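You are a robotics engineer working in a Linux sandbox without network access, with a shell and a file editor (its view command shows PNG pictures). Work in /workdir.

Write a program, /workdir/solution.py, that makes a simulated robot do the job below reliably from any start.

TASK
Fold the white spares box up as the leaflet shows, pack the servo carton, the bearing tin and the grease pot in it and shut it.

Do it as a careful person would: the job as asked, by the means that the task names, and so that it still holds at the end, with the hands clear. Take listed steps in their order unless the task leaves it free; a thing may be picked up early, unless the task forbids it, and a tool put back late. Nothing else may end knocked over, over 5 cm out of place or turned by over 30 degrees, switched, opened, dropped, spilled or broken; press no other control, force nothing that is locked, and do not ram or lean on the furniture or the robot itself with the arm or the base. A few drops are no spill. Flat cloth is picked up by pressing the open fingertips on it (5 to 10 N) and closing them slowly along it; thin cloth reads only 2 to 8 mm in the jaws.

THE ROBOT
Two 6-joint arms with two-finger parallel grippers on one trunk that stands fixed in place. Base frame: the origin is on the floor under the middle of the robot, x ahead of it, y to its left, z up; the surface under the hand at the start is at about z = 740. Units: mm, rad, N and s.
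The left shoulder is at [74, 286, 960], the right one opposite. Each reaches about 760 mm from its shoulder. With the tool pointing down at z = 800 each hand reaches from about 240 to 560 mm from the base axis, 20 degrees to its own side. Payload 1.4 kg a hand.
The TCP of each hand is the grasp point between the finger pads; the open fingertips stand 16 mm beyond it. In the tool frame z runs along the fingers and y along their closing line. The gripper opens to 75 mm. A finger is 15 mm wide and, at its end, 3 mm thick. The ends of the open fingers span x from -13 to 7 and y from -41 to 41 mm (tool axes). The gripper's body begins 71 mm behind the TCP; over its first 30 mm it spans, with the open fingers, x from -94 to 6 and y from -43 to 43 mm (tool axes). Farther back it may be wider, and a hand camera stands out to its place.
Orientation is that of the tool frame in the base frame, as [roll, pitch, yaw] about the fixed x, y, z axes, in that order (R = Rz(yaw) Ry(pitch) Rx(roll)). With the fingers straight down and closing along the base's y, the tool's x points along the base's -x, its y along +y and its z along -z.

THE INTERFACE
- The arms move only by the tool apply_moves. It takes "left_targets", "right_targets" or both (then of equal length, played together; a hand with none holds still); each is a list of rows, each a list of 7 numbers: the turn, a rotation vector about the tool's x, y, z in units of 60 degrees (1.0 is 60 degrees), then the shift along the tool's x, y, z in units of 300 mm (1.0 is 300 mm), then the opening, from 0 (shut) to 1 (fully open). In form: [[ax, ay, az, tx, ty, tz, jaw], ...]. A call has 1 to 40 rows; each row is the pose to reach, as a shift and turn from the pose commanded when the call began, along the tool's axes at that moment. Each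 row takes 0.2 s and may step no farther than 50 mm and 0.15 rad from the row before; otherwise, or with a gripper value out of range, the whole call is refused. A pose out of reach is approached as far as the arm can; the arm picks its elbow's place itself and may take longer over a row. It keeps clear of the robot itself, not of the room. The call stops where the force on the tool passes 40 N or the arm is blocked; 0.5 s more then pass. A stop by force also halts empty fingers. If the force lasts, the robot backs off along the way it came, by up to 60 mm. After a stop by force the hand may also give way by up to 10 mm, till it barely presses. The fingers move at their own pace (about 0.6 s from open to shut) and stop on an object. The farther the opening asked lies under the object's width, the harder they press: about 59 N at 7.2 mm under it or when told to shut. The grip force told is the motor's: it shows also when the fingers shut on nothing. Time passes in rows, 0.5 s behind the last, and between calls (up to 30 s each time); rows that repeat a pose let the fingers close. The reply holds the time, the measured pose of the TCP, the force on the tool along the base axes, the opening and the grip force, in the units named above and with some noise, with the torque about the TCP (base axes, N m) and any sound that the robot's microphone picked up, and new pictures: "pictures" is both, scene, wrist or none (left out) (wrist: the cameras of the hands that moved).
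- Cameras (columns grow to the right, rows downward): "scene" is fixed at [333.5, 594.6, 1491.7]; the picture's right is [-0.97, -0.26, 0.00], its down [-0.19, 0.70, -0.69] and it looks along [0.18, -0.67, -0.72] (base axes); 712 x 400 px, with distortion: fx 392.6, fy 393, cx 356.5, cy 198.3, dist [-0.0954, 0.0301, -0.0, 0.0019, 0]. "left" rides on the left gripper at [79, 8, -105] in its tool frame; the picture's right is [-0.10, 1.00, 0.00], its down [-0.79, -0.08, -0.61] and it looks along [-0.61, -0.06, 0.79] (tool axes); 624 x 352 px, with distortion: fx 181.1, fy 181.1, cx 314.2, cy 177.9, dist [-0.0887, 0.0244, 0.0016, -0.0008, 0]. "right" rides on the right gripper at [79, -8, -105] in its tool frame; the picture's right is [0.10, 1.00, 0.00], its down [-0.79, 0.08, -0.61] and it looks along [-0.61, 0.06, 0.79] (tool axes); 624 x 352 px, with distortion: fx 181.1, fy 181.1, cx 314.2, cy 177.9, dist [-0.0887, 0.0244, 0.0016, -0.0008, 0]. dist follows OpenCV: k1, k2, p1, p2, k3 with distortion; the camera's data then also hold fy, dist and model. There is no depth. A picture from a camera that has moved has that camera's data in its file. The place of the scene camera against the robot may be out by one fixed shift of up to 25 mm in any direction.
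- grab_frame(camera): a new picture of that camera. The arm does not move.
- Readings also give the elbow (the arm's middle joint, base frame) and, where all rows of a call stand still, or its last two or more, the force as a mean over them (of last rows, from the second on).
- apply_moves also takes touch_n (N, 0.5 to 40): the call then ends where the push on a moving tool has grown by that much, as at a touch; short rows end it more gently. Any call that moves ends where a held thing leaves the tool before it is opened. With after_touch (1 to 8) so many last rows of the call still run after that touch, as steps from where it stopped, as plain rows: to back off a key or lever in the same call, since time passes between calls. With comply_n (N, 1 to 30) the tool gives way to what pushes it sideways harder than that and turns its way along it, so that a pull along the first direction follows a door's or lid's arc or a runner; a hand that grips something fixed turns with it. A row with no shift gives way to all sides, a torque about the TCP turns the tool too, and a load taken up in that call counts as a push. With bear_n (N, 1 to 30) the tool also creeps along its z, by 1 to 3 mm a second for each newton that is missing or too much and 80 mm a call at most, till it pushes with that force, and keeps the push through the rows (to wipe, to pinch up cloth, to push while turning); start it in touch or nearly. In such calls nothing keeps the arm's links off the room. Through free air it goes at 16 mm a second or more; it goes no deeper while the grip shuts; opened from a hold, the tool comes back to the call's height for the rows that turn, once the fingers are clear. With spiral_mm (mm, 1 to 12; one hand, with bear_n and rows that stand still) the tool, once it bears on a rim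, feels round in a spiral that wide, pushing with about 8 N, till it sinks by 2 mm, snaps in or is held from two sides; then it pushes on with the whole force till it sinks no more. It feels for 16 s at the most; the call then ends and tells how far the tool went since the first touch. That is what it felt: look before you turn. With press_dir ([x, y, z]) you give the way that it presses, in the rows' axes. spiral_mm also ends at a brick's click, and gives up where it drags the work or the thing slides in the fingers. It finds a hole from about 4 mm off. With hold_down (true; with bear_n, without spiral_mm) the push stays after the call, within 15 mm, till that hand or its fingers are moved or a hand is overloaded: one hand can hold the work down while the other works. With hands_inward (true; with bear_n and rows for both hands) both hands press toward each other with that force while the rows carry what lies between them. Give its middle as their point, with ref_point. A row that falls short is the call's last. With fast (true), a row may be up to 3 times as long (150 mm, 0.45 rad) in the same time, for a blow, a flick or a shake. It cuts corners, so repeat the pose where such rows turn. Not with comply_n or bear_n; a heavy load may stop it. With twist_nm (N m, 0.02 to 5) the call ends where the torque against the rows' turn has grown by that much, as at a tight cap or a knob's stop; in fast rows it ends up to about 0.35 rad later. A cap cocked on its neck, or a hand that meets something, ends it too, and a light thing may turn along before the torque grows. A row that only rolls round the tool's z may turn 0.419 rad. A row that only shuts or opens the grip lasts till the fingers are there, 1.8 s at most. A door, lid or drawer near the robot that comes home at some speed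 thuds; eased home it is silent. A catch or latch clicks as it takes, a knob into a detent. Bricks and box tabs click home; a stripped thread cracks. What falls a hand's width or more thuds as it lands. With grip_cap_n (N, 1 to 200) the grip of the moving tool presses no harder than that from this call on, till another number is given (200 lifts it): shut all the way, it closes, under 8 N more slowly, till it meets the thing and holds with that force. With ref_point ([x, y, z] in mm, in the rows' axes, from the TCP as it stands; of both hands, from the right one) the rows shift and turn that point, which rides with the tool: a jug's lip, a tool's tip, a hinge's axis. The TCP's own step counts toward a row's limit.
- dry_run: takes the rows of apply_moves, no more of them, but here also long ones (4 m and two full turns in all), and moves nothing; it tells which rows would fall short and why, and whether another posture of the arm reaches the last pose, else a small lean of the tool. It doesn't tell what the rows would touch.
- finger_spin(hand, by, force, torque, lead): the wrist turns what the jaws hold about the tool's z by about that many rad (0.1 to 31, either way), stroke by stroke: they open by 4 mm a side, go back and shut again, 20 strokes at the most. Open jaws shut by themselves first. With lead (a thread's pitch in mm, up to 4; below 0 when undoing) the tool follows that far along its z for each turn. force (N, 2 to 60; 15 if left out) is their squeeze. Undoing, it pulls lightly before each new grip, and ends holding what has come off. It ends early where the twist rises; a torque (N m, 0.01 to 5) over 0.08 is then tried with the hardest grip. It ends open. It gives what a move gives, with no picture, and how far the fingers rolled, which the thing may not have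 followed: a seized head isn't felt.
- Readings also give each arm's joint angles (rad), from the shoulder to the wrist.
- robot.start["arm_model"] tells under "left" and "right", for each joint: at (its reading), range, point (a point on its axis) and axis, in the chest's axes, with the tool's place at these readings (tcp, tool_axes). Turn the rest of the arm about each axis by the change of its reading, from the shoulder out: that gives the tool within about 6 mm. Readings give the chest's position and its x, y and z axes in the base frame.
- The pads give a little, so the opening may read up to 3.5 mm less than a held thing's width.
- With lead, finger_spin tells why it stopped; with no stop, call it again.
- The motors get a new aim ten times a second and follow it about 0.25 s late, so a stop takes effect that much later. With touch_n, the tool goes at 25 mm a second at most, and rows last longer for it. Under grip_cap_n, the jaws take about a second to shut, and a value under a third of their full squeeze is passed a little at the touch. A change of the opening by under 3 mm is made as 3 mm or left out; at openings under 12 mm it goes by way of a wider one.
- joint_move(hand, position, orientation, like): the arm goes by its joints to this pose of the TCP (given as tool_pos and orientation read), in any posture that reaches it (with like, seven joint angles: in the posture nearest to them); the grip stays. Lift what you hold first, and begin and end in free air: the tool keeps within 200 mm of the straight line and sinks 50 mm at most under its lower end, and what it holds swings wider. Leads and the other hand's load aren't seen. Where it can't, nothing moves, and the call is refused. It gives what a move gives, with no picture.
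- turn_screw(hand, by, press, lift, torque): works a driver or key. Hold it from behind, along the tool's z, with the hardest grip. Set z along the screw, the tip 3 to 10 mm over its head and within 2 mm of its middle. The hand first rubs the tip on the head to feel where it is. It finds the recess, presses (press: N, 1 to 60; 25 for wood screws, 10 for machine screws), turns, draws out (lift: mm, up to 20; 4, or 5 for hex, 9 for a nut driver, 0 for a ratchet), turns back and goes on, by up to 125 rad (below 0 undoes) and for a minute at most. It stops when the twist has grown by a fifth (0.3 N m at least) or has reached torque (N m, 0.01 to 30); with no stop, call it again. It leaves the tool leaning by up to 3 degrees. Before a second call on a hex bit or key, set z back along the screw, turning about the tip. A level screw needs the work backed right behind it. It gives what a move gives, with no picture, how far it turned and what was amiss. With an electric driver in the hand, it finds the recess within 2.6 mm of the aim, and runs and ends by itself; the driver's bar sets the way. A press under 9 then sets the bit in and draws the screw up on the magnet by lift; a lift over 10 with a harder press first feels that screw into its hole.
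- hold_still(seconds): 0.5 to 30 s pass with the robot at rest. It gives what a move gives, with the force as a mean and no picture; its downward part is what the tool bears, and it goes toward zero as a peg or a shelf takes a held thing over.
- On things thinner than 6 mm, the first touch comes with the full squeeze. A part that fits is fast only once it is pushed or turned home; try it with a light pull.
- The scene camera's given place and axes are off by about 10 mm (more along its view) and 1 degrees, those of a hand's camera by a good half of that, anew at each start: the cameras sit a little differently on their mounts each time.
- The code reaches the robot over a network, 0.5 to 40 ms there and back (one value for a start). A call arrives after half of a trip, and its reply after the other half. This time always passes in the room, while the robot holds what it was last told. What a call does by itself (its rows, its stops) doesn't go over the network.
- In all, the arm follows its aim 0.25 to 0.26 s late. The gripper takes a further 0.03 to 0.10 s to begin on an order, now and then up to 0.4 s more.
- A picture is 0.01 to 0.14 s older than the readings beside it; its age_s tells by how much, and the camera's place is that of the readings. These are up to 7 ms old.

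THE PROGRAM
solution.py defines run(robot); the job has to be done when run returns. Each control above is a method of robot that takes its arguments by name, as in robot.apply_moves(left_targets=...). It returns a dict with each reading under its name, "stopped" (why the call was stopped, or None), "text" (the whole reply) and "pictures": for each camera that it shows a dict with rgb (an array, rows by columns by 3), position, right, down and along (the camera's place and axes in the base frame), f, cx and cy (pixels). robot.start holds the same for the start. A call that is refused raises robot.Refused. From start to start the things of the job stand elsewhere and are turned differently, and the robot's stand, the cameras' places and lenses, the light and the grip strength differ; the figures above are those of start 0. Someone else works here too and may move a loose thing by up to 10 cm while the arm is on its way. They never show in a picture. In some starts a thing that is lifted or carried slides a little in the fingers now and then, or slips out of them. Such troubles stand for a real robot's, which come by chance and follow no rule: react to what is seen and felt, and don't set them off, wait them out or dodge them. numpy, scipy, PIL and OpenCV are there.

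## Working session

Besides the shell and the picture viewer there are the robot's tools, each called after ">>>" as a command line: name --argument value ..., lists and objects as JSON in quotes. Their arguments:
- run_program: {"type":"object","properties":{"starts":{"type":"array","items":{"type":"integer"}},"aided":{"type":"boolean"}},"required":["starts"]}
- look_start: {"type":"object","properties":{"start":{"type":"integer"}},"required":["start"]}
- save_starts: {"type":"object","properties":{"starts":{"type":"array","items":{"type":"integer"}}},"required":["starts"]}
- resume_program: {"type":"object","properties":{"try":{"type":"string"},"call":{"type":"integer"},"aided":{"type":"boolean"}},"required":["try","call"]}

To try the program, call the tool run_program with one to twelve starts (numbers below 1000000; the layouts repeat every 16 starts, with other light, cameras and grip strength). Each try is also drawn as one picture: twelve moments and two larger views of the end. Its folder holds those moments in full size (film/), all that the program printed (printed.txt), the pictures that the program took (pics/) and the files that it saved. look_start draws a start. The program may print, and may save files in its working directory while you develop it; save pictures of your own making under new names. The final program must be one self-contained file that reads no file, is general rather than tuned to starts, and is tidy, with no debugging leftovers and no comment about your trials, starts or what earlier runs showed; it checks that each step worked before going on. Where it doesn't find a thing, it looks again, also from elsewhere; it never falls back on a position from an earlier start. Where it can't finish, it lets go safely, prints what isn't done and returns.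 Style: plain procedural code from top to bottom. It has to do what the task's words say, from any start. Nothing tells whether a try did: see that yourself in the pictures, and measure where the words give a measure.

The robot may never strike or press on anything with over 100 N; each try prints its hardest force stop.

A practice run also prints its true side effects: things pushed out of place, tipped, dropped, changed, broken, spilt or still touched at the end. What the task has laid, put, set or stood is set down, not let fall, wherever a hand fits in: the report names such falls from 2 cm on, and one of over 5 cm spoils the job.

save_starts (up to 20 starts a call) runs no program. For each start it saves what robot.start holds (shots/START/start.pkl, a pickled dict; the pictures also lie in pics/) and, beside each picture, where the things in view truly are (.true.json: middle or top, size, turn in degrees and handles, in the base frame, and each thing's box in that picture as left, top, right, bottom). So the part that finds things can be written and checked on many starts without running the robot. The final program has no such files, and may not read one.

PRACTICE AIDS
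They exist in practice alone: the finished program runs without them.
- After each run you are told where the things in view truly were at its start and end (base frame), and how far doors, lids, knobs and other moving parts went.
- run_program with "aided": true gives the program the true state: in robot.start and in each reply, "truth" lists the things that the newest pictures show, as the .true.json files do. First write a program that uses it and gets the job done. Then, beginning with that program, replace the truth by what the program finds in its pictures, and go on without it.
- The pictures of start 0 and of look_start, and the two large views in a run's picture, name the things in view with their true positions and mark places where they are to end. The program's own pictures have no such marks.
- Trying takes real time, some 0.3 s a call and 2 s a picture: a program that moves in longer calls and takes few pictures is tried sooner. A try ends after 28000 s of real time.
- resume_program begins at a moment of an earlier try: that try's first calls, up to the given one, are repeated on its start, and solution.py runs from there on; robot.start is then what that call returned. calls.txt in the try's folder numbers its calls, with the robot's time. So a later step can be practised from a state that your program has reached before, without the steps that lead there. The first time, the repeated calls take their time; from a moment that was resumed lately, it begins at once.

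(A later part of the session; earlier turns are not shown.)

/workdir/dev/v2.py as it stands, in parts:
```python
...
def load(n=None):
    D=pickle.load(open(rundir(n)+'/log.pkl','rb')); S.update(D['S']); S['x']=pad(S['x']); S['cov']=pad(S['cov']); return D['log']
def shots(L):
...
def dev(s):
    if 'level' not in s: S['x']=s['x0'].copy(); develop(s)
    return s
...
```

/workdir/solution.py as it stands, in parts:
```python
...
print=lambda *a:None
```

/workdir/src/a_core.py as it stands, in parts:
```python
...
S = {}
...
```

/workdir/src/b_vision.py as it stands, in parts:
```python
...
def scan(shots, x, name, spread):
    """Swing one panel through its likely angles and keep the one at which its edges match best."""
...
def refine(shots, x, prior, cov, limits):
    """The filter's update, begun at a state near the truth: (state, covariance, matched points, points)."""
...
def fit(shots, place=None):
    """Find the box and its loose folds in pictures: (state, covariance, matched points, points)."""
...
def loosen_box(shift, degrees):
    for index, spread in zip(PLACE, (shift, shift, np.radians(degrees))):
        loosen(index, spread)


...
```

```bash
cd /workdir; cat src/b_vision.py
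```

```text
# ------------------------------------------------------------------ cameras

def camera_pose(shot, x):
    """Place and axes (columns: right, down, along) of a picture's camera, with its errors applied."""
    camera = shot["camera"]
    if camera == "scene":
        place = shot["position"] + x[SCENE:SCENE + 3]
        axes = rot(x[SCENE + 3:SCENE + 6]) @ np.array([shot["right"], shot["down"], shot["along"]]).T
        return place, axes
    k, j = ARM[camera] + 12, SHAKE[camera]
    tip, tool = forward(camera, true_joints(camera, shot["joints"][camera], x))[:2]
    tip, tool = tip + x[j:j + 3], rot(x[j + 3:j + 6]) @ tool
    place, axes = S["mount"][camera]
    return tip + tool @ (place + x[k:k + 3]), tool @ rot(x[k + 3:k + 6]) @ axes


def project(shot, pose, points):
    local = (points - pose[0]) @ pose[1]
    depth = np.maximum(local[..., 2], 1.0)
    u, v = local[..., 0] / depth, local[..., 1] / depth
    k1, k2, p1, p2, k3 = shot.get("dist", np.zeros(5))
    r = np.minimum(u * u + v * v, 9.0)
    gain = 1 + r * (k1 + r * (k2 + r * k3))
    return np.stack([shot["f"] * (u * gain + 2 * p1 * u * v + p2 * (r + 2 * u * u)) + shot["cx"],
                     shot.get("fy", shot["f"]) * (v * gain + p1 * (r + 2 * v * v) + 2 * p2 * u * v) + shot["cy"]], -1)


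def in_front(pose, points):
    return unit(points - pose[0]) @ pose[1][:, 2] > 0.42


def sample(image, pixels, border=cv2.BORDER_REPLICATE):
    pixels = pixels.astype(np.float32)
    return cv2.remap(image, pixels[..., 0], pixels[..., 1], cv2.INTER_LINEAR, borderMode=border)


def corners(xs, ys, zs):
    return np.array([(x, y, z) for x in xs for y in ys for z in zs], float)


def arm_parts(hand, q, jaw):
    """Convex pieces of an arm, each as its corners."""
    tip, tool, _, joints = forward(hand, true_joints(hand, q))
    parts = [corners((-94, 8), (-52, 52), (-78, -120)), corners((-76, -12), (-32, 32), (-120, -215)),
             corners((-20, 105), (-22, 22), (-125, -165))]
    for side in (-1, 1):
        parts.append(np.vstack([corners((back, 7), side * (jaw / 2 + vec(0, thick)), (-height,))
                                for height, back, thick in ((0, -5, 2), (10, -13, 3), (75, -94, 24), (87, -94, 24))]))
    cube = corners(*[(-42, 42)] * 3)
    links = [np.vstack([joints[i] + cube, joints[i + 1] + cube]) for i in (1, 2, 3)]
    return [tip + part @ tool.T for part in parts] + links


def robot_mask(shot):
    """Nonzero where a picture shows the arms."""
    mask, pose = np.zeros(shot["rgb"].shape[:2], np.uint8), camera_pose(shot, S["x"])
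    for hand in HANDS:
        for part in arm_parts(hand, shot["joints"][hand], shot["jaws"][hand]):
            cloud = np.vstack([(f * part[:, None] + (1 - f) * part).reshape(-1, 3) for f in (0.25, 0.5)])
            cloud = cloud[in_front(pose, cloud) & (np.linalg.norm(cloud - pose[0], axis=1) > 62)]
            if len(cloud) > 2:
                cv2.fillConvexPoly(mask, cv2.convexHull(project(shot, pose, cloud).astype(np.int32)), 1)
    return cv2.dilate(mask, np.ones((7, 7)))


def develop(shot):
    shot["smooth"] = cv2.GaussianBlur(shot["rgb"].astype(np.float32), (0, 0), 0.7)
    shot["level"] = np.log(shot["smooth"] @ vec(0, 0.35, 0.65).astype(np.float32) + 15)
    shot["robot"] = robot_mask(shot)
    return shot


def snap(camera):
    """Take a picture, once the hands have stopped swaying."""
    readings = S["reply"] = S["robot"].hold_still(seconds=0.5)
    reply = S["robot"].grab_frame(camera=camera)
    shot = dict(reply["pictures"][camera], camera=camera, joints={hand: read_joints(hand, readings) for hand in HANDS},
                jaws={hand: readings[hand + "_opening"] for hand in HANDS})
    if camera != "scene" and camera not in S["mount"]:
        tip, tool = read_pose(camera, readings)
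        axes = Rotation.from_matrix(np.array([shot["right"], shot["down"], shot["along"]]).T).as_matrix()
        S["mount"][camera] = (tool.T @ (shot["position"] - tip), tool.T @ axes)
    note("snap", reply, shot)  #D
    return develop(shot)


# ------------------------------------------------- following the card's edges

def edge_points(spacing=5.0):
    """Points along every panel's edges: panel, place, way along the edge, and the crease it lies on (or -1)."""
    found = []
    for index, (name, (parent, _, _, outline)) in enumerate(PANELS.items()):
        joined = {other: other for other in PANELS if PANELS[other][0] == name} | ({parent: name} if parent else {})
        for a, b in zip(outline, np.roll(outline, -1, 0)):
            length = np.linalg.norm(b - a)
            count = int((length - 4) / spacing)
            for i in range(count):
                place = a + (b - a) * (2 + (i + 0.5) / count * (length - 4)) / length
                on = [crease for other, crease in joined.items()
                      if cv2.pointPolygonTest(PANELS[other][3].astype(np.float32), tuple(place), True) > -0.5]
                if not on or on[0] in CREASES:
                    found.append((index, vec(*place, 0), vec(*(b - a) / length, 0), CREASES.index(on[0]) if on else -1))
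    return [np.array(column) for column in zip(*found)]


def panel_borders():
    """Per panel, lines (a, b, c) with a x + b y + c > 0 inside it."""
    borders = np.tile(vec(0, 0, 1), (len(PANELS), 6, 1))
    for lines, (_, _, _, outline) in zip(borders, PANELS.values()):
        inward = unit(np.roll(outline, -1, 0) - outline)[:, ::-1] * vec(-1, 1)
        lines[:len(outline)] = np.c_[inward, -(inward * outline).sum(1)]
    return borders


def lineage(name):
    """The creases that carry a panel."""
    return [] if name == "floor" else [name] * (name in CREASES) + lineage(PANELS[name][0])


EDGE_PANEL, EDGE_PLACE, EDGE_WAY, EDGE_CREASE = edge_points()
BORDERS = panel_borders()
CARRIES = np.array([[crease in lineage(name) for name in PANELS] for crease in CREASES])


def card_gap(origins, axes, eye, points):
    """Along each ray from the eye through a point: how far beyond the point the first card lies."""
    start, rays = np.einsum("pi,pij->pj", eye - origins, axes)[:, None], (points - eye) @ axes
    share = -start[..., 2] / np.where(np.abs(rays[..., 2]) < 1e-9, 1e-9, rays[..., 2])
    hits = start + share[..., None] * rays + UP
    inside = (hits @ BORDERS.transpose(0, 2, 1) > -0.5).all(2) & (share > 0)
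    return (np.where(inside, share, 9).min(0) - 1) * np.linalg.norm(points - eye, axis=1)


def outline(shot, x, panels=True, pose=None):
    """The card's edges as a camera should see them (of all panels, or of those that are marked)."""
    frames, pose = panel_frames(x), pose or camera_pose(shot, x)
    origins, axes = (np.array(column) for column in zip(*frames.values()))
    cut = EDGE_CREASE < 0
    chosen = np.flatnonzero((cut | (np.abs(x[FOLD + EDGE_CREASE]) > 0.6)) & (np.ones(len(PANELS), bool) & panels)[EDGE_PANEL])
    panel, cut, turn = EDGE_PANEL[chosen], cut[chosen], axes[EDGE_PANEL[chosen]]
    height = np.einsum("ni,ni->n", pose[0] - origins[panel], turn[..., 2])
    points = origins[panel] + np.einsum("nij,nj->ni", turn, EDGE_PLACE[chosen] + np.outer(np.sign(height), UP * CARD / 2))
    ways = np.einsum("nij,nj->ni", turn, EDGE_WAY[chosen])
    outs = np.cross(ways, turn[..., 2])
    pixels = project(shot, pose, points)
    slope = np.stack([project(shot, pose, points + 0.1 * d) - pixels for d in np.eye(3)], -1) / 0.1
    along = np.einsum("nij,nj->ni", slope, ways)
    normals = unit(along[:, ::-1] * vec(1, -1))
    normals *= np.where(np.einsum("ni,nij,nj->n", normals, slope, outs) < 0, -1, 1)[:, None]
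    gains = np.einsum("ni,nij->nj", normals, slope)
    rows, columns = shot["level"].shape
    keep = in_front(pose, points) & (pixels > 3).all(1) & (pixels < vec(columns - 4, rows - 4)).all(1)
    keep &= sample(shot["robot"], pixels[None])[0] == 0
    keep &= card_gap(origins, axes, pose[0], points) > -3
    rim = np.einsum("ni,ni->n", unit(pose[0] - points), outs) > 0.25
    flat = (turn[:, 2, 2] > 0.7) & (height > 0) & (card_gap(origins, axes, pose[0], points + 4 * outs) > 500)
    view = {"panels": panel, "points": points, "pixels": pixels, "normals": normals, "gains": gains,
            "falls": cut & (rim | flat), "weights": np.minimum(1.0, np.linalg.norm(along, axis=1) * 1.25) * np.where(cut, 1, 0.3)}
    return {key: value[keep] for key, value in view.items()} | {"frames": frames, "pose": pose}


def edge_jacobian(shot, x, view):
    """How far each edge point moves across its edge (px) for a change of each state."""
    points, gains, camera = view["points"], view["gains"], shot["camera"]
    jac = np.zeros((len(points), STATES))

    def turning(pivot):
        return np.cross(points - pivot, gains)

    jac[:, BOX:BOX + 3], jac[:, BOX + 3:BOX + 6] = gains, turning(box_frame(x)[0])
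    for i, name in enumerate(CREASES):
        parent, point, way, _ = PANELS[name]
        origin, axes = view["frames"][parent]
        hinge = axes @ vec(way[1], -way[0], 0)
        jac[:, FOLD + i] = turning(origin + axes @ vec(*point, 0)) @ hinge * CARRIES[i, view["panels"]]
    eye = view["pose"][0]
    if camera == "scene":
        jac[:, SCENE:SCENE + 3], jac[:, SCENE + 3:SCENE + 6] = -gains, -turning(eye)
    else:
        k, j, q = ARM[camera], SHAKE[camera], shot["joints"][camera]
        tip, tool, axes, pivots = forward(camera, true_joints(camera, q, x))
        jac[:, k:k + 6] = -np.stack([turning(pivot) @ axis for axis, pivot in zip(axes, pivots)], 1)
        jac[:, k + 6:k + 12] = jac[:, k:k + 6] * sag_levers(camera, q)
        jac[:, k + 12:k + 15], jac[:, k + 15:k + 18] = -gains @ tool, -turning(eye) @ tool
        jac[:, j:j + 3], jac[:, j + 3:j + 6] = -gains, -turning(tip)
    return jac


def edge_peaks(shot, view, reach):
    """Per edge point, at half-pixel steps across it: the fall in brightness, and how sure an edge lies there."""
    if not len(view["points"]):
        return np.zeros((2, 0, 4 * reach + 1))
    normals = view["normals"][:, None]
    line = view["pixels"][:, None] + np.arange(-reach - 1, reach + 1.1, 0.5)[:, None] * normals
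    levels = np.array([sample(shot["level"], line + aside * normals[..., ::-1] * vec(1, -1)) for aside in (-2, 0, 2)])
    falls = levels[..., :-4] - levels[..., 4:]
    fall = falls.mean(0)
    fall = np.where(view["falls"][:, None], fall, np.abs(fall))
    peaks = (fall >= np.roll(fall, 1, 1)) & (fall > np.roll(fall, -1, 1))
    return fall, peaks * np.clip((fall - falls.std(0) - 0.03) / 0.12, 0, 1)


def evidence(shot, view, reach, blur):
    """Per edge point and offset: positive near a lone edge, negative where there is none."""
    margin = int(4 * blur)
    peaks = edge_peaks(shot, view, reach + margin)[1]
    near = np.minimum(gaussian_filter1d(peaks, 2 * blur, 1) * 5 * blur, 1)
    around = np.minimum(gaussian_filter1d(near, 6 * blur, 1), 1)
    return ((near - 0.6 * around - 0.12) * view["weights"][:, None])[:, 2 * margin:-2 * margin]


def search(shots, x, cov, panels):
    """Sample the loose states for the place at which most edges of these panels match."""
    free = PLACE + [FOLD + i for i in range(len(CREASES)) if cov[FOLD + i, FOLD + i] > 0.03 ** 2 and panels[CARRIES[i]].any()]
    spread = np.minimum(np.sqrt(np.diag(cov))[free], [20, 20] + [0.14] * (len(free) - 2))
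    x, chance, centre, width = x.copy(), np.random.default_rng(1), x[free], 1.3 * spread
    for blur in (3.5, 2.5, 1.8, 1.2):
        views = [outline(shot, x, panels) for shot in shots]
        table = np.vstack([evidence(shot, view, 40, blur) for shot, view in zip(shots, views)]).astype(np.float32)
        jac = np.vstack([edge_jacobian(shot, x, view)[:, free] for shot, view in zip(shots, views)]).astype(np.float32)
        tries = chance.normal(size=(2500, len(free))) * width
        for _ in range(2):
            steps = np.clip(80.5 + 2 * tries.astype(np.float32) @ jac.T, 0, 160).astype(np.int32)
            scores = table[np.arange(len(table)), steps].sum(1) - (((x[free] + tries - centre) / spread) ** 2).sum(1)
            elite = tries[np.argsort(-scores)[:40]]
            width = 0.5 * elite.std(0) + 0.04 * spread
            tries = np.vstack([elite, np.repeat(elite, 20, 0) + chance.normal(size=(800, len(free))) * width])
        x[free] += elite[0]
        width = np.maximum(2 * width, 0.25 * spread)
    return x


def scan(shots, x, name, spread):
    """Swing one panel through its likely angles and keep the one at which its edges match best."""
    i = CREASES.index(name)
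    poses, masked = [camera_pose(shot, x) for shot in shots], []
    for shot, pose in zip(shots, poses):
        taken, others = np.zeros_like(shot["robot"]), outline(shot, x, ~CARRIES[i], pose)
        for pixel in others["pixels"][edge_peaks(shot, others, 2)[1].max(1, initial=0) > 0.4]:
            cv2.circle(taken, np.round(pixel).astype(int), 2, 1, -1)
        masked.append(dict(shot, robot=shot["robot"] | taken))
    centre, x, scores = S["x"][FOLD + i], x.copy(), []
    angles = np.arange(max(centre - 3 * spread, 0), min(centre + 3 * spread, 2.3), 0.035)
    for x[FOLD + i] in angles:
        scores.append(sum(evidence(shot, outline(shot, x, CARRIES[i], pose), 0, 1.3).sum() for shot, pose in zip(masked, poses)))
    scores = np.array(scores) - 0.5 * ((angles - centre) / spread) ** 2
    x[FOLD + i] = angles[np.argmax(scores)]
    return x


def refine(shots, x, prior, cov, limits):
    """The filter's update, begun at a state near the truth: (state, covariance, matched points, points)."""
    known = np.linalg.inv(cov)
    for limit in limits:
        views = [outline(shot, x) for shot in shots]
        jac = np.vstack([edge_jacobian(shot, x, view) for shot, view in zip(shots, views)])
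        fall, peaks = (np.vstack(part) for part in zip(*[edge_peaks(shot, view, limit + 1) for shot, view in zip(shots, views)]))
        reach = np.clip(2 + 2.5 * np.sqrt(np.einsum("ni,ij,nj->n", jac, cov, jac)), 2.5, limit)
        offsets, rows = np.arange(-limit - 1, limit + 1.1, 0.5), np.arange(len(jac))
        score = peaks * (1 + np.clip(fall, 0, 1)) * (1 - 0.4 * (offsets / reach[:, None]) ** 2) * (np.abs(offsets) <= reach[:, None])
        best = np.argmax(score[:, 1:-1], 1) + 1
        before, peak, after = (fall[rows, best + i] for i in (-1, 0, 1))
        offsets = offsets[best] + np.clip(0.25 * (before - after) / np.minimum(before - 2 * peak + after, -1e-6), -0.25, 0.25)
        sure = peaks[rows, best] * (score[rows, best] > 0.2) * np.concatenate([view["weights"] for view in views])
        change = np.zeros(STATES)
        for _ in range(5):
            weights = sure / (1 + ((offsets - jac @ change) / (0.35 * reach)) ** 2) ** 2 / (0.5 + 0.1 * reach) ** 2
            after = np.linalg.inv(known + jac.T @ (weights[:, None] * jac))
            change = after @ (jac.T @ (weights * offsets) + known @ (prior - x))
        x = x + change
    good = (sure > 0) & (np.abs(offsets - jac @ change) < 1.0)
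    return x, (after + after.T) / 2, int(good.sum()), len(good)


def belief():
    """The filter's estimate, with new errors for the next pictures."""
    x, cov, first = S["x"].copy(), S["cov"].copy(), SHAKE["left"]
    x[first:], cov[first:], cov[:, first:] = 0, 0, 0
    cov[first:, first:] = np.diag(np.square([0.8, 0.8, 0.8, 0.004, 0.004, 0.004] * 2))
    return x, cov


def fit(shots, place=None):
    """Find the box and its loose folds in pictures: (state, covariance, matched points, points)."""
    prior, cov = belief()
    x, spreads = prior.copy(), np.sqrt(np.diag(cov))[FOLD:FOLD + len(CREASES)]
    if place is not None:
        x[PLACE] = place
    loose = np.flatnonzero(spreads > np.radians(9))
    x = search(shots, x, cov, ~CARRIES[loose].any(0))
    for i in loose:
        x = scan(shots, x, CREASES[i], spreads[i])
        if CARRIES[i][CARRIES[loose[loose != i]].any(0)].any():
            x = search(shots, x, cov, CARRIES[i] | ~CARRIES[loose].any(0))
    prior[FOLD + loose] = x[FOLD + loose]
    return refine(shots, x, prior, cov, (5, 4, 3, 3))


def loosen(index, spread, value=None):
    """Tell the filter that a state may have changed (and what it is likely to be now)."""
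    S["cov"][index, index] += spread ** 2
    if value is not None:
        S["x"][index] = value


def loosen_box(shift, degrees):
    for index, spread in zip(PLACE, (shift, shift, np.radians(degrees))):
        loosen(index, spread)


def expect(name, degrees, spread):
    loosen(FOLD + CREASES.index(name), np.radians(spread), np.radians(degrees))


def know(name, degrees, spread=2):
    """Tell the filter a fold that other panels hold in place."""
    index = FOLD + CREASES.index(name)
    S["cov"][index], S["cov"][:, index] = 0, 0
    expect(name, degrees, spread)


# ------------------------------------------------- finding things on the table

def top_view(shot, xs, ys):
    """The picture as seen from above, black where the arms hide the table; rows run along x, columns along y."""
    grid = np.stack([*np.meshgrid(xs, ys, indexing="ij"), np.full((len(xs), len(ys)), TABLE + CARD)], -1)
    pose = camera_pose(shot, S["x"])
    pixels = np.where(in_front(pose, grid)[..., None], project(shot, pose, grid), -9)
    return sample(shot["smooth"] * (shot["robot"] == 0)[..., None], pixels, cv2.BORDER_CONSTANT)


def whiteness(shot):
    """Per cell of the table: 1 for white card, -1 for the brown top, 0 for what is dark or hidden."""
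    view = top_view(shot, TABLE_XS, TABLE_YS)
    warm, bright = (view[..., 0] - view[..., 2]) / (view[..., 0] + view[..., 2] + 1), view[..., 0] > 55
    middle = bright & (np.abs(TABLE_XS - 450) < 200)[:, None] & (np.abs(TABLE_YS - 50) < 400)
    if middle.sum() < 500:
        raise Trouble("the table is not in view")
    split = np.percentile(warm[middle], (4, 85)).mean()
    return (np.clip((split - warm) / 0.05, -1, 1) * bright).astype(np.float32)


def footprint(place, eye=None):
    """The cells round the box's middle that it covers, seen from above or from an eye."""
    x, shape = S["x"].copy(), np.zeros((181, 181), np.uint8)
    x[PLACE] = place
    for name, (origin, axes) in panel_frames(x).items():
        points = origin + PANELS[name][3] @ axes[:, :2].T
        if eye is not None:
            points = eye + (points - eye) * (eye[2] - TABLE - CARD) / np.maximum(eye[2] - points[:, 2:], 40)
        cv2.fillPoly(shape, [np.round(((points[:, :2] - place[:2])[:, ::-1] / CELL + 90) * 16).astype(np.int32)], 1, shift=4)
    return cv2.morphologyEx(shape, cv2.MORPH_CLOSE, np.ones((3, 3)))


def find_box(shot, turns):
    """Search the whole table for the box, turned by one of these angles (degrees): its likeliest place."""
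    card, eye, best = whiteness(shot), camera_pose(shot, S["x"])[0], (-1.0, None)
    for turn in turns:
        place = S["x"][PLACE] + vec(0, 0, np.radians(turn))
        shape = footprint(place, eye)
        rim = shape - cv2.erode(shape, np.ones((11, 11)))
        ring = cv2.dilate(shape, np.ones((11, 11))) - shape
        pattern = (0.3 * shape / shape.sum() + 0.25 * rim / rim.sum() - 0.45 * ring / ring.sum()).astype(np.float32)
        _, score, _, (j, i) = cv2.minMaxLoc(cv2.matchTemplate(card, pattern, cv2.TM_CCORR))
        if score > best[0]:
            best = (score, vec(TABLE_XS[i + 90], TABLE_YS[j + 90], place[2]))
    return best[1]


def free_depth(shot):
    """How far from the robot the leaflet's foot stands: the nearest large white thing beyond the box."""
    card = (whiteness(shot) > 0.3).astype(np.uint8)
    i, j = np.searchsorted(TABLE_XS, S["x"][BOX]), np.searchsorted(TABLE_YS, S["x"][BOX + 1])
    card[i - 90:i + 91, j - 90:j + 91] &= 1 - cv2.dilate(footprint(S["x"][PLACE]), np.ones((7, 7)))
    card[(TABLE_XS < S["x"][BOX] + 100)[:, None] | (np.abs(TABLE_YS - 100) > 250)] = 0
    stats = cv2.connectedComponentsWithStats(card)[2][1:]
    return TABLE_XS[stats[stats[:, cv2.CC_STAT_AREA] > 400, cv2.CC_STAT_TOP].min(initial=len(TABLE_XS) - 1)]


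def learn_white(shot):
    """Take a camera's colour cast from the flat blank."""
    origin, axes = box_frame()
    points = origin + corners(range(-70, 71, 20), range(-160, 250, 20), (CARD,)) @ axes.T
    pixels = project(shot, camera_pose(shot, S["x"]), points)[None]
    colours = sample(shot["smooth"], pixels)[sample(1 - shot["robot"], pixels, cv2.BORDER_CONSTANT) > 0]
    S["white"][shot["camera"]] = np.median(colours, 0) / 200


def part_colour(shot, name):
    """Where a picture has the colour of a part."""
    red, green, blue = np.moveaxis(np.log(shot["smooth"] / S["white"][shot["camera"]] + 12), -1, 0)
    if name == "bearing tin":
        return (red - green > 0.55) & (red - green > 2 * (green - blue))
    if name == "grease pot":
        return (green - blue > 0.6) & (green - blue > 2.5 * (red - green))
    return (blue - red > 0.17) & (blue - green > 0.04)


def part_corners(name, place):
    length, width, low, high = PARTS[name]
    if length > width:
        shape = corners((-length / 2, length / 2), (-width / 2, width / 2), (low, high))
    else:
        shape = np.array([(*way2(angle) * width / 2, z) for angle in range(0, 360, 15) for z in (low, high)])
    return shape @ rot(UP * place[2]).T + vec(*place[:2], TABLE)


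def find_part(shot, name):
    """Fit a part's outline to the patches of its colour: (x, y, yaw) and the misfit in mm, or None."""
    pose, best = camera_pose(shot, S["x"]), None
    colour = (part_colour(shot, name) & (shot["robot"] == 0)).astype(np.uint8)
    _, labels, stats, middles = cv2.connectedComponentsWithStats(cv2.morphologyEx(colour, cv2.MORPH_CLOSE, np.ones((9, 9))))
    ways = np.array([way2(angle) for angle in range(0, 360, 12)])
    grid = corners(np.arange(150, 720, 8), np.arange(-480, 480, 8), (TABLE + 15,))
    grid = grid[in_front(pose, grid)]
    spots, hidden = project(shot, pose, grid), cv2.dilate(np.pad(shot["robot"][1:-1, 1:-1], 1, constant_values=1), np.ones((5, 5)))
    for label in 1 + np.argsort(-stats[1:, cv2.CC_STAT_AREA])[:4]:
        pixels = np.argwhere((labels == label) & (colour > 0))[:, ::-1]
        near = np.linalg.norm(spots - middles[label], axis=1)
        if len(pixels) < 30 or near.min() > 10:
            continue
        tips = pixels[np.argmax(pixels @ ways.T, 0)]
        clear, guess = hidden[tips[:, 1], tips[:, 0]] == 0, grid[np.argmin(near)]
        if clear.sum() < 18:
            continue
        scale = np.linalg.norm(guess - pose[0]) / shot["f"]

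        def misfit(place):
            return ((project(shot, pose, part_corners(name, place)) @ ways.T).max(0) - (tips * ways).sum(1) - 0.5)[clear] * scale

        for yaw in np.arange(4 if PARTS[name][0] > PARTS[name][1] else 1) * np.pi / 4:
            found = least_squares(misfit, vec(*guess[:2], yaw), loss="soft_l1", x_scale=(1, 1, 0.03), max_nfev=25)
            error = np.abs(found.fun).mean()
            if error < 5.5 and (best is None or error < best[1]):
                best = (found.x, error)
    return best


def find_fingertips(shot):
    """Pixels of the two open fingertips in a hand camera's picture, or None."""
    place, axes = S["mount"][shot["camera"]]
    red, tips = shot["smooth"][..., 0], []
    for side in (-1, 1):
        u, v = np.round(project(shot, (place, axes), vec(4.5, side * 38.5, 0))).astype(int)
        patch = cv2.resize(red[v - 22:v + 38, u - 24:u + 24], None, fx=4, fy=4, interpolation=cv2.INTER_LINEAR)
        dark, light = np.percentile(patch[-40:], 12), np.percentile(patch[:80], 30)
        if light < 1.6 * dark:
            return None
        _, labels, stats, _ = cv2.connectedComponentsWithStats((patch < (dark + light) / 2).astype(np.uint8))
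        if len(stats) < 2:
            return None
        rows, columns = np.nonzero(labels == 1 + np.argmax(stats[1:, cv2.CC_STAT_AREA]))
        end = columns[rows < rows.min() + 8]
        if rows.min() < 8 or np.ptp(end) > 36:
            return None
        tips.append(((end.mean() + 0.5) / 4 - 0.5 + u - 24, rows.min() / 4 - 0.5 + v - 22))
    return np.array(tips)


def fit_mount(shot, tips):
    """Correct a hand camera's mount so that the open fingertips are where it sees them."""
    hand = shot["camera"]
    k, (place, axes) = ARM[hand] + 12, S["mount"][hand]
    ends = np.array([vec(4.5, side * (shot["jaws"][hand] / 2 + 1.2), 0) for side in (-1, 1)])

    def seen(x):
        return project(shot, (place + x[k:k + 3], rot(x[k + 3:k + 6]) @ axes), ends).ravel()

    prior, x, cov = S["x"], S["x"].copy(), S["cov"]
    for _ in range(3):
        jac = np.zeros((4, STATES))
        for i in range(k, k + 6):
            jac[:, i] = (seen(x + 1e-4 * np.eye(STATES)[i]) - seen(x)) / 1e-4
        gain = cov @ jac.T @ np.linalg.inv(jac @ cov @ jac.T + np.diag([0.3, 0.6, 0.3, 0.6]) ** 2)
        x = prior + gain @ (tips.ravel() - seen(x) + jac @ (x - prior))
    S["x"], S["cov"] = x, cov - gain @ jac @ cov
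```

```bash
cd /workdir/dev; sed -n 30,80p v2.py; awk '/CK lift the edge/{f=1} f{print; n++} n>16{exit}' ../runs/065_start11/out.txt | cut -c1-130
```

```text
            for f in L[i+1:i+5]:
                if f['kind']=='fit': s['x1']=pad(f['x']); break
                if f['kind']!='snap': break
            out.append(s)
    return out
def dev(s):
    if 'level' not in s: S['x']=s['x0'].copy(); develop(s)
    return s
def draw(s,x=None,z=1,crop=None,gamma=.75,mask=False):
    dev(s); im=(255*(s['rgb']/255.)**gamma).astype(np.uint8)
    if mask: im[cv2.morphologyEx(s['robot'],cv2.MORPH_GRADIENT,np.ones((2,2)))>0]=(0,128,255)
    im=cv2.resize(im,None,fx=z,fy=z,interpolation=cv2.INTER_CUBIC if z>1 else cv2.INTER_AREA)
    if x is not None:
        v=outline(s,x)
        for p,g in zip(v['pixels'],edge_peaks(s,v,1)[1].max(1,initial=0)>.2): cv2.circle(im,tuple(np.round(((p+.5)*z-.5)*16).astype(int)),12,(0,200,0) if g else (255,0,0),-1,shift=4)
    if crop is not None: im=im[int(crop[1]*z):int(crop[3]*z),int(crop[0]*z):int(crop[2]*z)].copy()
    if s['camera']!='scene': im=im[::-1,::-1].copy()
    cv2.putText(im,'%s %s'%(s.get('k',''),s['tag'] or ''),(4,14),0,.45,(255,255,0),1)
    return im
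def sheet(ims,cols,name='a'):
    h=max(i.shape[0] for i in ims); w=max(i.shape[1] for i in ims); rows=-(-len(ims)//cols)
    W=np.zeros((rows*h,cols*w,3),np.uint8)
    for k,i in enumerate(ims): W[k//cols*h:k//cols*h+i.shape[0],k%cols*w:k%cols*w+i.shape[1]]=i
    cv2.imwrite('/workdir/pics/%s.png'%name,W[...,::-1])
def boxcrop(s,w=200,h=170):
    c=project(s,camera_pose(s,s['x0']),box_frame(s['x0'])[0]+[0,0,40]); u=int(np.clip(c[0]-w/2,0,712-w)); v=int(np.clip(c[1]-h/2,0,400-h)); return (u,v,u+w,v+h)
def pic(s,x=None,z=1,mask=False):
    return draw(s,x,2*z,boxcrop(s,312,176),mask=mask) if s['camera']=='scene' else draw(s,x,z,mask=mask)
if __name__=='__main__':
    L=load(sys.argv[1]); SS=shots(L)
    if len(sys.argv)==2:
        t=None
        for s in SS: print(('| %s: '%s['tag'] if s['tag']!=t else '')+'%d%s'%(s['k'],s['camera'][0]),end=' '); t=s['tag']
        print(); sys.exit()
    sel=[s for part in sys.argv[2].split(',') for s in (eval('SS[%s]'%part) if ':' in part else [SS[int(part)]])]
    opt=sys.argv[3] if len(sys.argv)>3 else ''
    if 's' in opt: sel=[s for s in sel if s['camera']=='scene']
    if 'w' in opt: sel=[s for s in sel if s['camera']!='scene']
    z=1.5 if 'b' in opt else .75
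    sheet([pic(s,(s['x1'] if s['x1'] is not None else s['x0']) if 'o' in opt else None,z,'m' in opt) for s in sel],min(len(sel),2 if 'b' in opt else 3))
CK lift the edge of the front 304
  twisted | BE+=52
    aim 92 got 89 effort 1.2 | BE+=116 S+=90
    aim 113 got 116 effort 1.4 | BE+=148
    aim 130 got 130 effort 1.2 | BE+=163
  twisted | BE+=84 BE-=50 S+=84 S-=84
    aim 92 got 89 effort 1.2 | BE-=112 S-=88
    aim 113 got 117 effort 1.4 | BE-=148 S-=86
    aim 130 got 135 effort 1.2 | BE-=161 S-=81
OBS t506 544/800 err -1,1,0 BE--4 BE+-83 VIS! | BE-=84
CK fold in the ears 1 329
  twisted | box=413,-39,161,0 FE+=55 S+=81 S-=89
    aim 92 got 93 effort 1.2 | FE+=98
    aim 117 got 116 effort 1.2 | FE+=128
    aim 130 got 132 effort 1.2 | FE+=148 S+=77
  twisted | FE+=76 FE-=55
    aim 92 got 94 effort 1.2 | FE-=105
```

```bash
cd /workdir/dev; python v2.py 65_start11 | fold -w 200 | sed -n 2,4p
```

```text
e box back: 38l 39r | fold up side wall -1: 40l 41r 42l 43r 44l 45r | lift the edge of the front: 46l 47r 48l 49r | fold in the ears 1: 50l 51r | fold in the ears -1: 52l 53r | raise the front: 54l 55
r 56l 57r 58l 59r | crease the top of the front: 60l 61r | roll the front over: 62l 63r | lock the tabs: 64l 65r | press the back ears in: 66l 67r | slide the box over: 68l 69r | raise the back wall: 
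70l 71r 72l 73r | lay the lid down: 74l 75r | fold the flap: 76l 77r 78l 79r | raise the lid: 80l 81r | turn the box: 82l 83r | pack the parts: 84r 85r 86r 87r 88l 89r 90l 91r 92r 93r 94r 95r 96r 97l 
```

```bash
cd /workdir/dev; python v2.py 65_start11 50,51,52,53 om
```

```text
(no output)
```

View /workdir/pics/a.png

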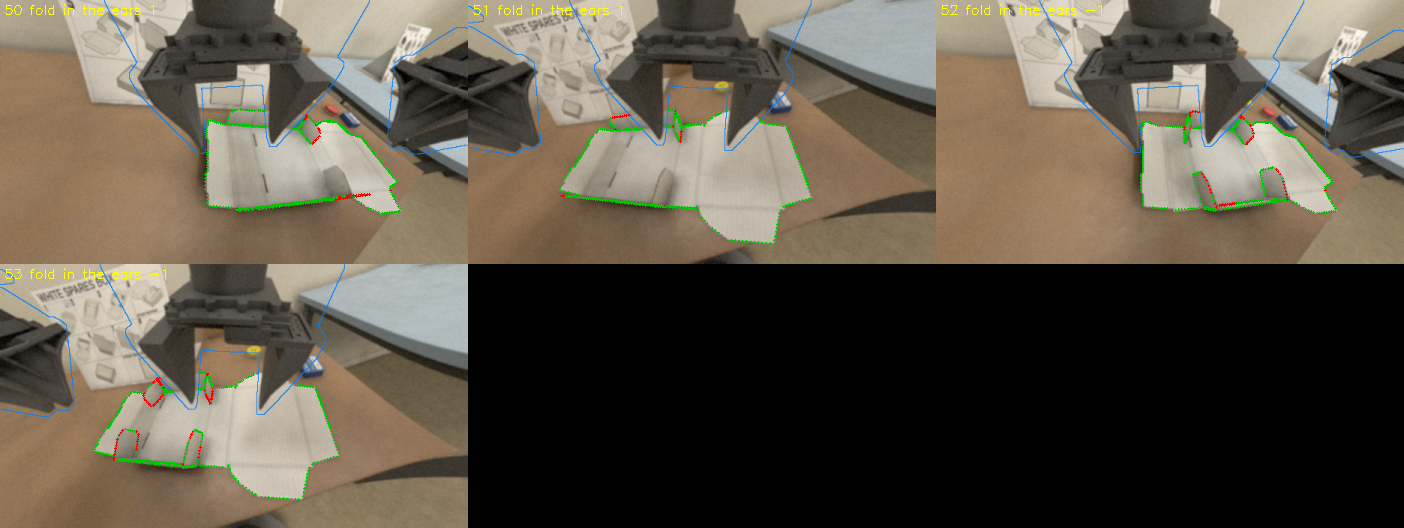

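```bash
cd /workdir/dev; cat > t9.py <<'E'
exec(open('v2.py').read().split("if __name__")[0])
src=open('../src/b_vision.py').read(); a=src.index('def scan('); b=src.index('def refine(')
exec(src[a:b].replace("    scores = np.array(scores) - 0.5","    if 'ear' in name: print('  ',name,'true %d'%ANG[name],' '.join('%d:%.0f'%(np.degrees(a),max(scores[k:k+5])) for k,a in enumerate(angles) if k%5==0))\n    scores = np.array(scores) - 0.5"))
for run in sys.argv[1:]:
    L=load(run); SS=shots(L); print(run)
    for k,s in enumerate(SS):
        if s['tag'].startswith('fold in the ears') and s['camera']=='left':
            pair=[dev(SS[k]),dev(SS[k+1])]; S['x'],S['cov']=s['x0'].copy(),s['cov0'].copy(); ANG=SS[k+1]['ang']; loosen_box(3,1.5); fit(pair)
E
python t9.py 65_start11 65_start0 65_start2 65_start6
```

```text
65_start11
   back ear- true 83 0:-2 10:-3 20:-3 30:-3 40:-3 50:-2 60:-2 70:3 80:5 90:-1 100:-2 110:-3 120:-3 130:-3
   back ear+ true 84 0:4 10:-3 20:-4 30:-4 40:-3 50:-3 60:-3 70:0 80:0 90:-2 100:-4 110:-5 120:-5 130:-5
   front ear- true 75 0:-2 10:-3 20:-4 30:-4 40:-4 50:-3 60:-2 70:4 80:0 90:-1 100:-1 110:-2 120:-3 130:-3
   front ear+ true 76 0:-2 10:-3 20:-3 30:-4 40:-4 50:-4 60:-5 70:4 80:3 90:-3 100:-1 110:0 120:-3 130:-5
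65_start0
   back ear- true 85 0:2 10:-3 20:-3 30:-3 40:-3 50:-4 60:-3 70:-0 80:3 90:0 100:-2 110:-4 120:-5 130:-5
   back ear+ true 83 0:-3 10:-4 20:-4 30:-4 40:-4 50:-3 60:-3 70:-1 80:2 90:-1 100:-0 110:-2 120:-2 130:-2
   front ear- true 76 0:-3 10:-4 20:-3 30:-4 40:-4 50:-4 60:-5 70:10 80:9 90:-2 100:-2 110:-2 120:-4 130:-6
   front ear+ true 78 0:-3 10:-3 20:-3 30:-4 40:-5 50:-4 60:-3 70:4 80:2 90:-0 100:-1 110:-1 120:-3 130:-3
65_start2
   back ear- true 84 0:1 10:-3 20:-4 30:-3 40:-3 50:-3 60:-3 70:-3 80:2 90:-1 100:-1 110:-4 120:-4 130:-4
   back ear+ true 82 0:-3 10:-4 20:-4 30:-4 40:-4 50:-3 60:-2 70:3 80:2 90:-0 100:1 110:-1 120:-2 130:-2
   front ear- true 73 0:-1 10:-3 20:-3 30:-3 40:-3 50:-3 60:-1 70:5 80:2 90:-3 100:-1 110:-1 120:-4 130:-5
   front ear+ true 75 0:-3 10:-4 20:-3 30:-3 40:-4 50:-2 60:1 70:7 80:-0 90:0 100:-1 110:-2 120:-3 130:-2
65_start6
   back ear- true 83 0:4 10:-2 20:-3 30:-4 40:-4 50:-3 60:-3 70:1 80:9 90:0 100:-2 110:-5 120:-5 130:-5
   back ear+ true 84 0:-3 10:-3 20:-4 30:-4 40:-4 50:-2 60:-1 70:-0 80:4 90:4 100:1 110:-2 120:-3 130:-3
   front ear- true 72 0:3 10:-0 20:-3 30:-3 40:-3 50:-4 60:-1 70:9 80:4 90:-3 100:-2 110:-1 120:-5 130:-5
   front ear+ true 84 0:-3 10:-3 20:-3 30:-4 40:-3 50:-3 60:-2 70:-1 80:7 90:3 100:-1 110:-3 120:-3 130:-3
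```

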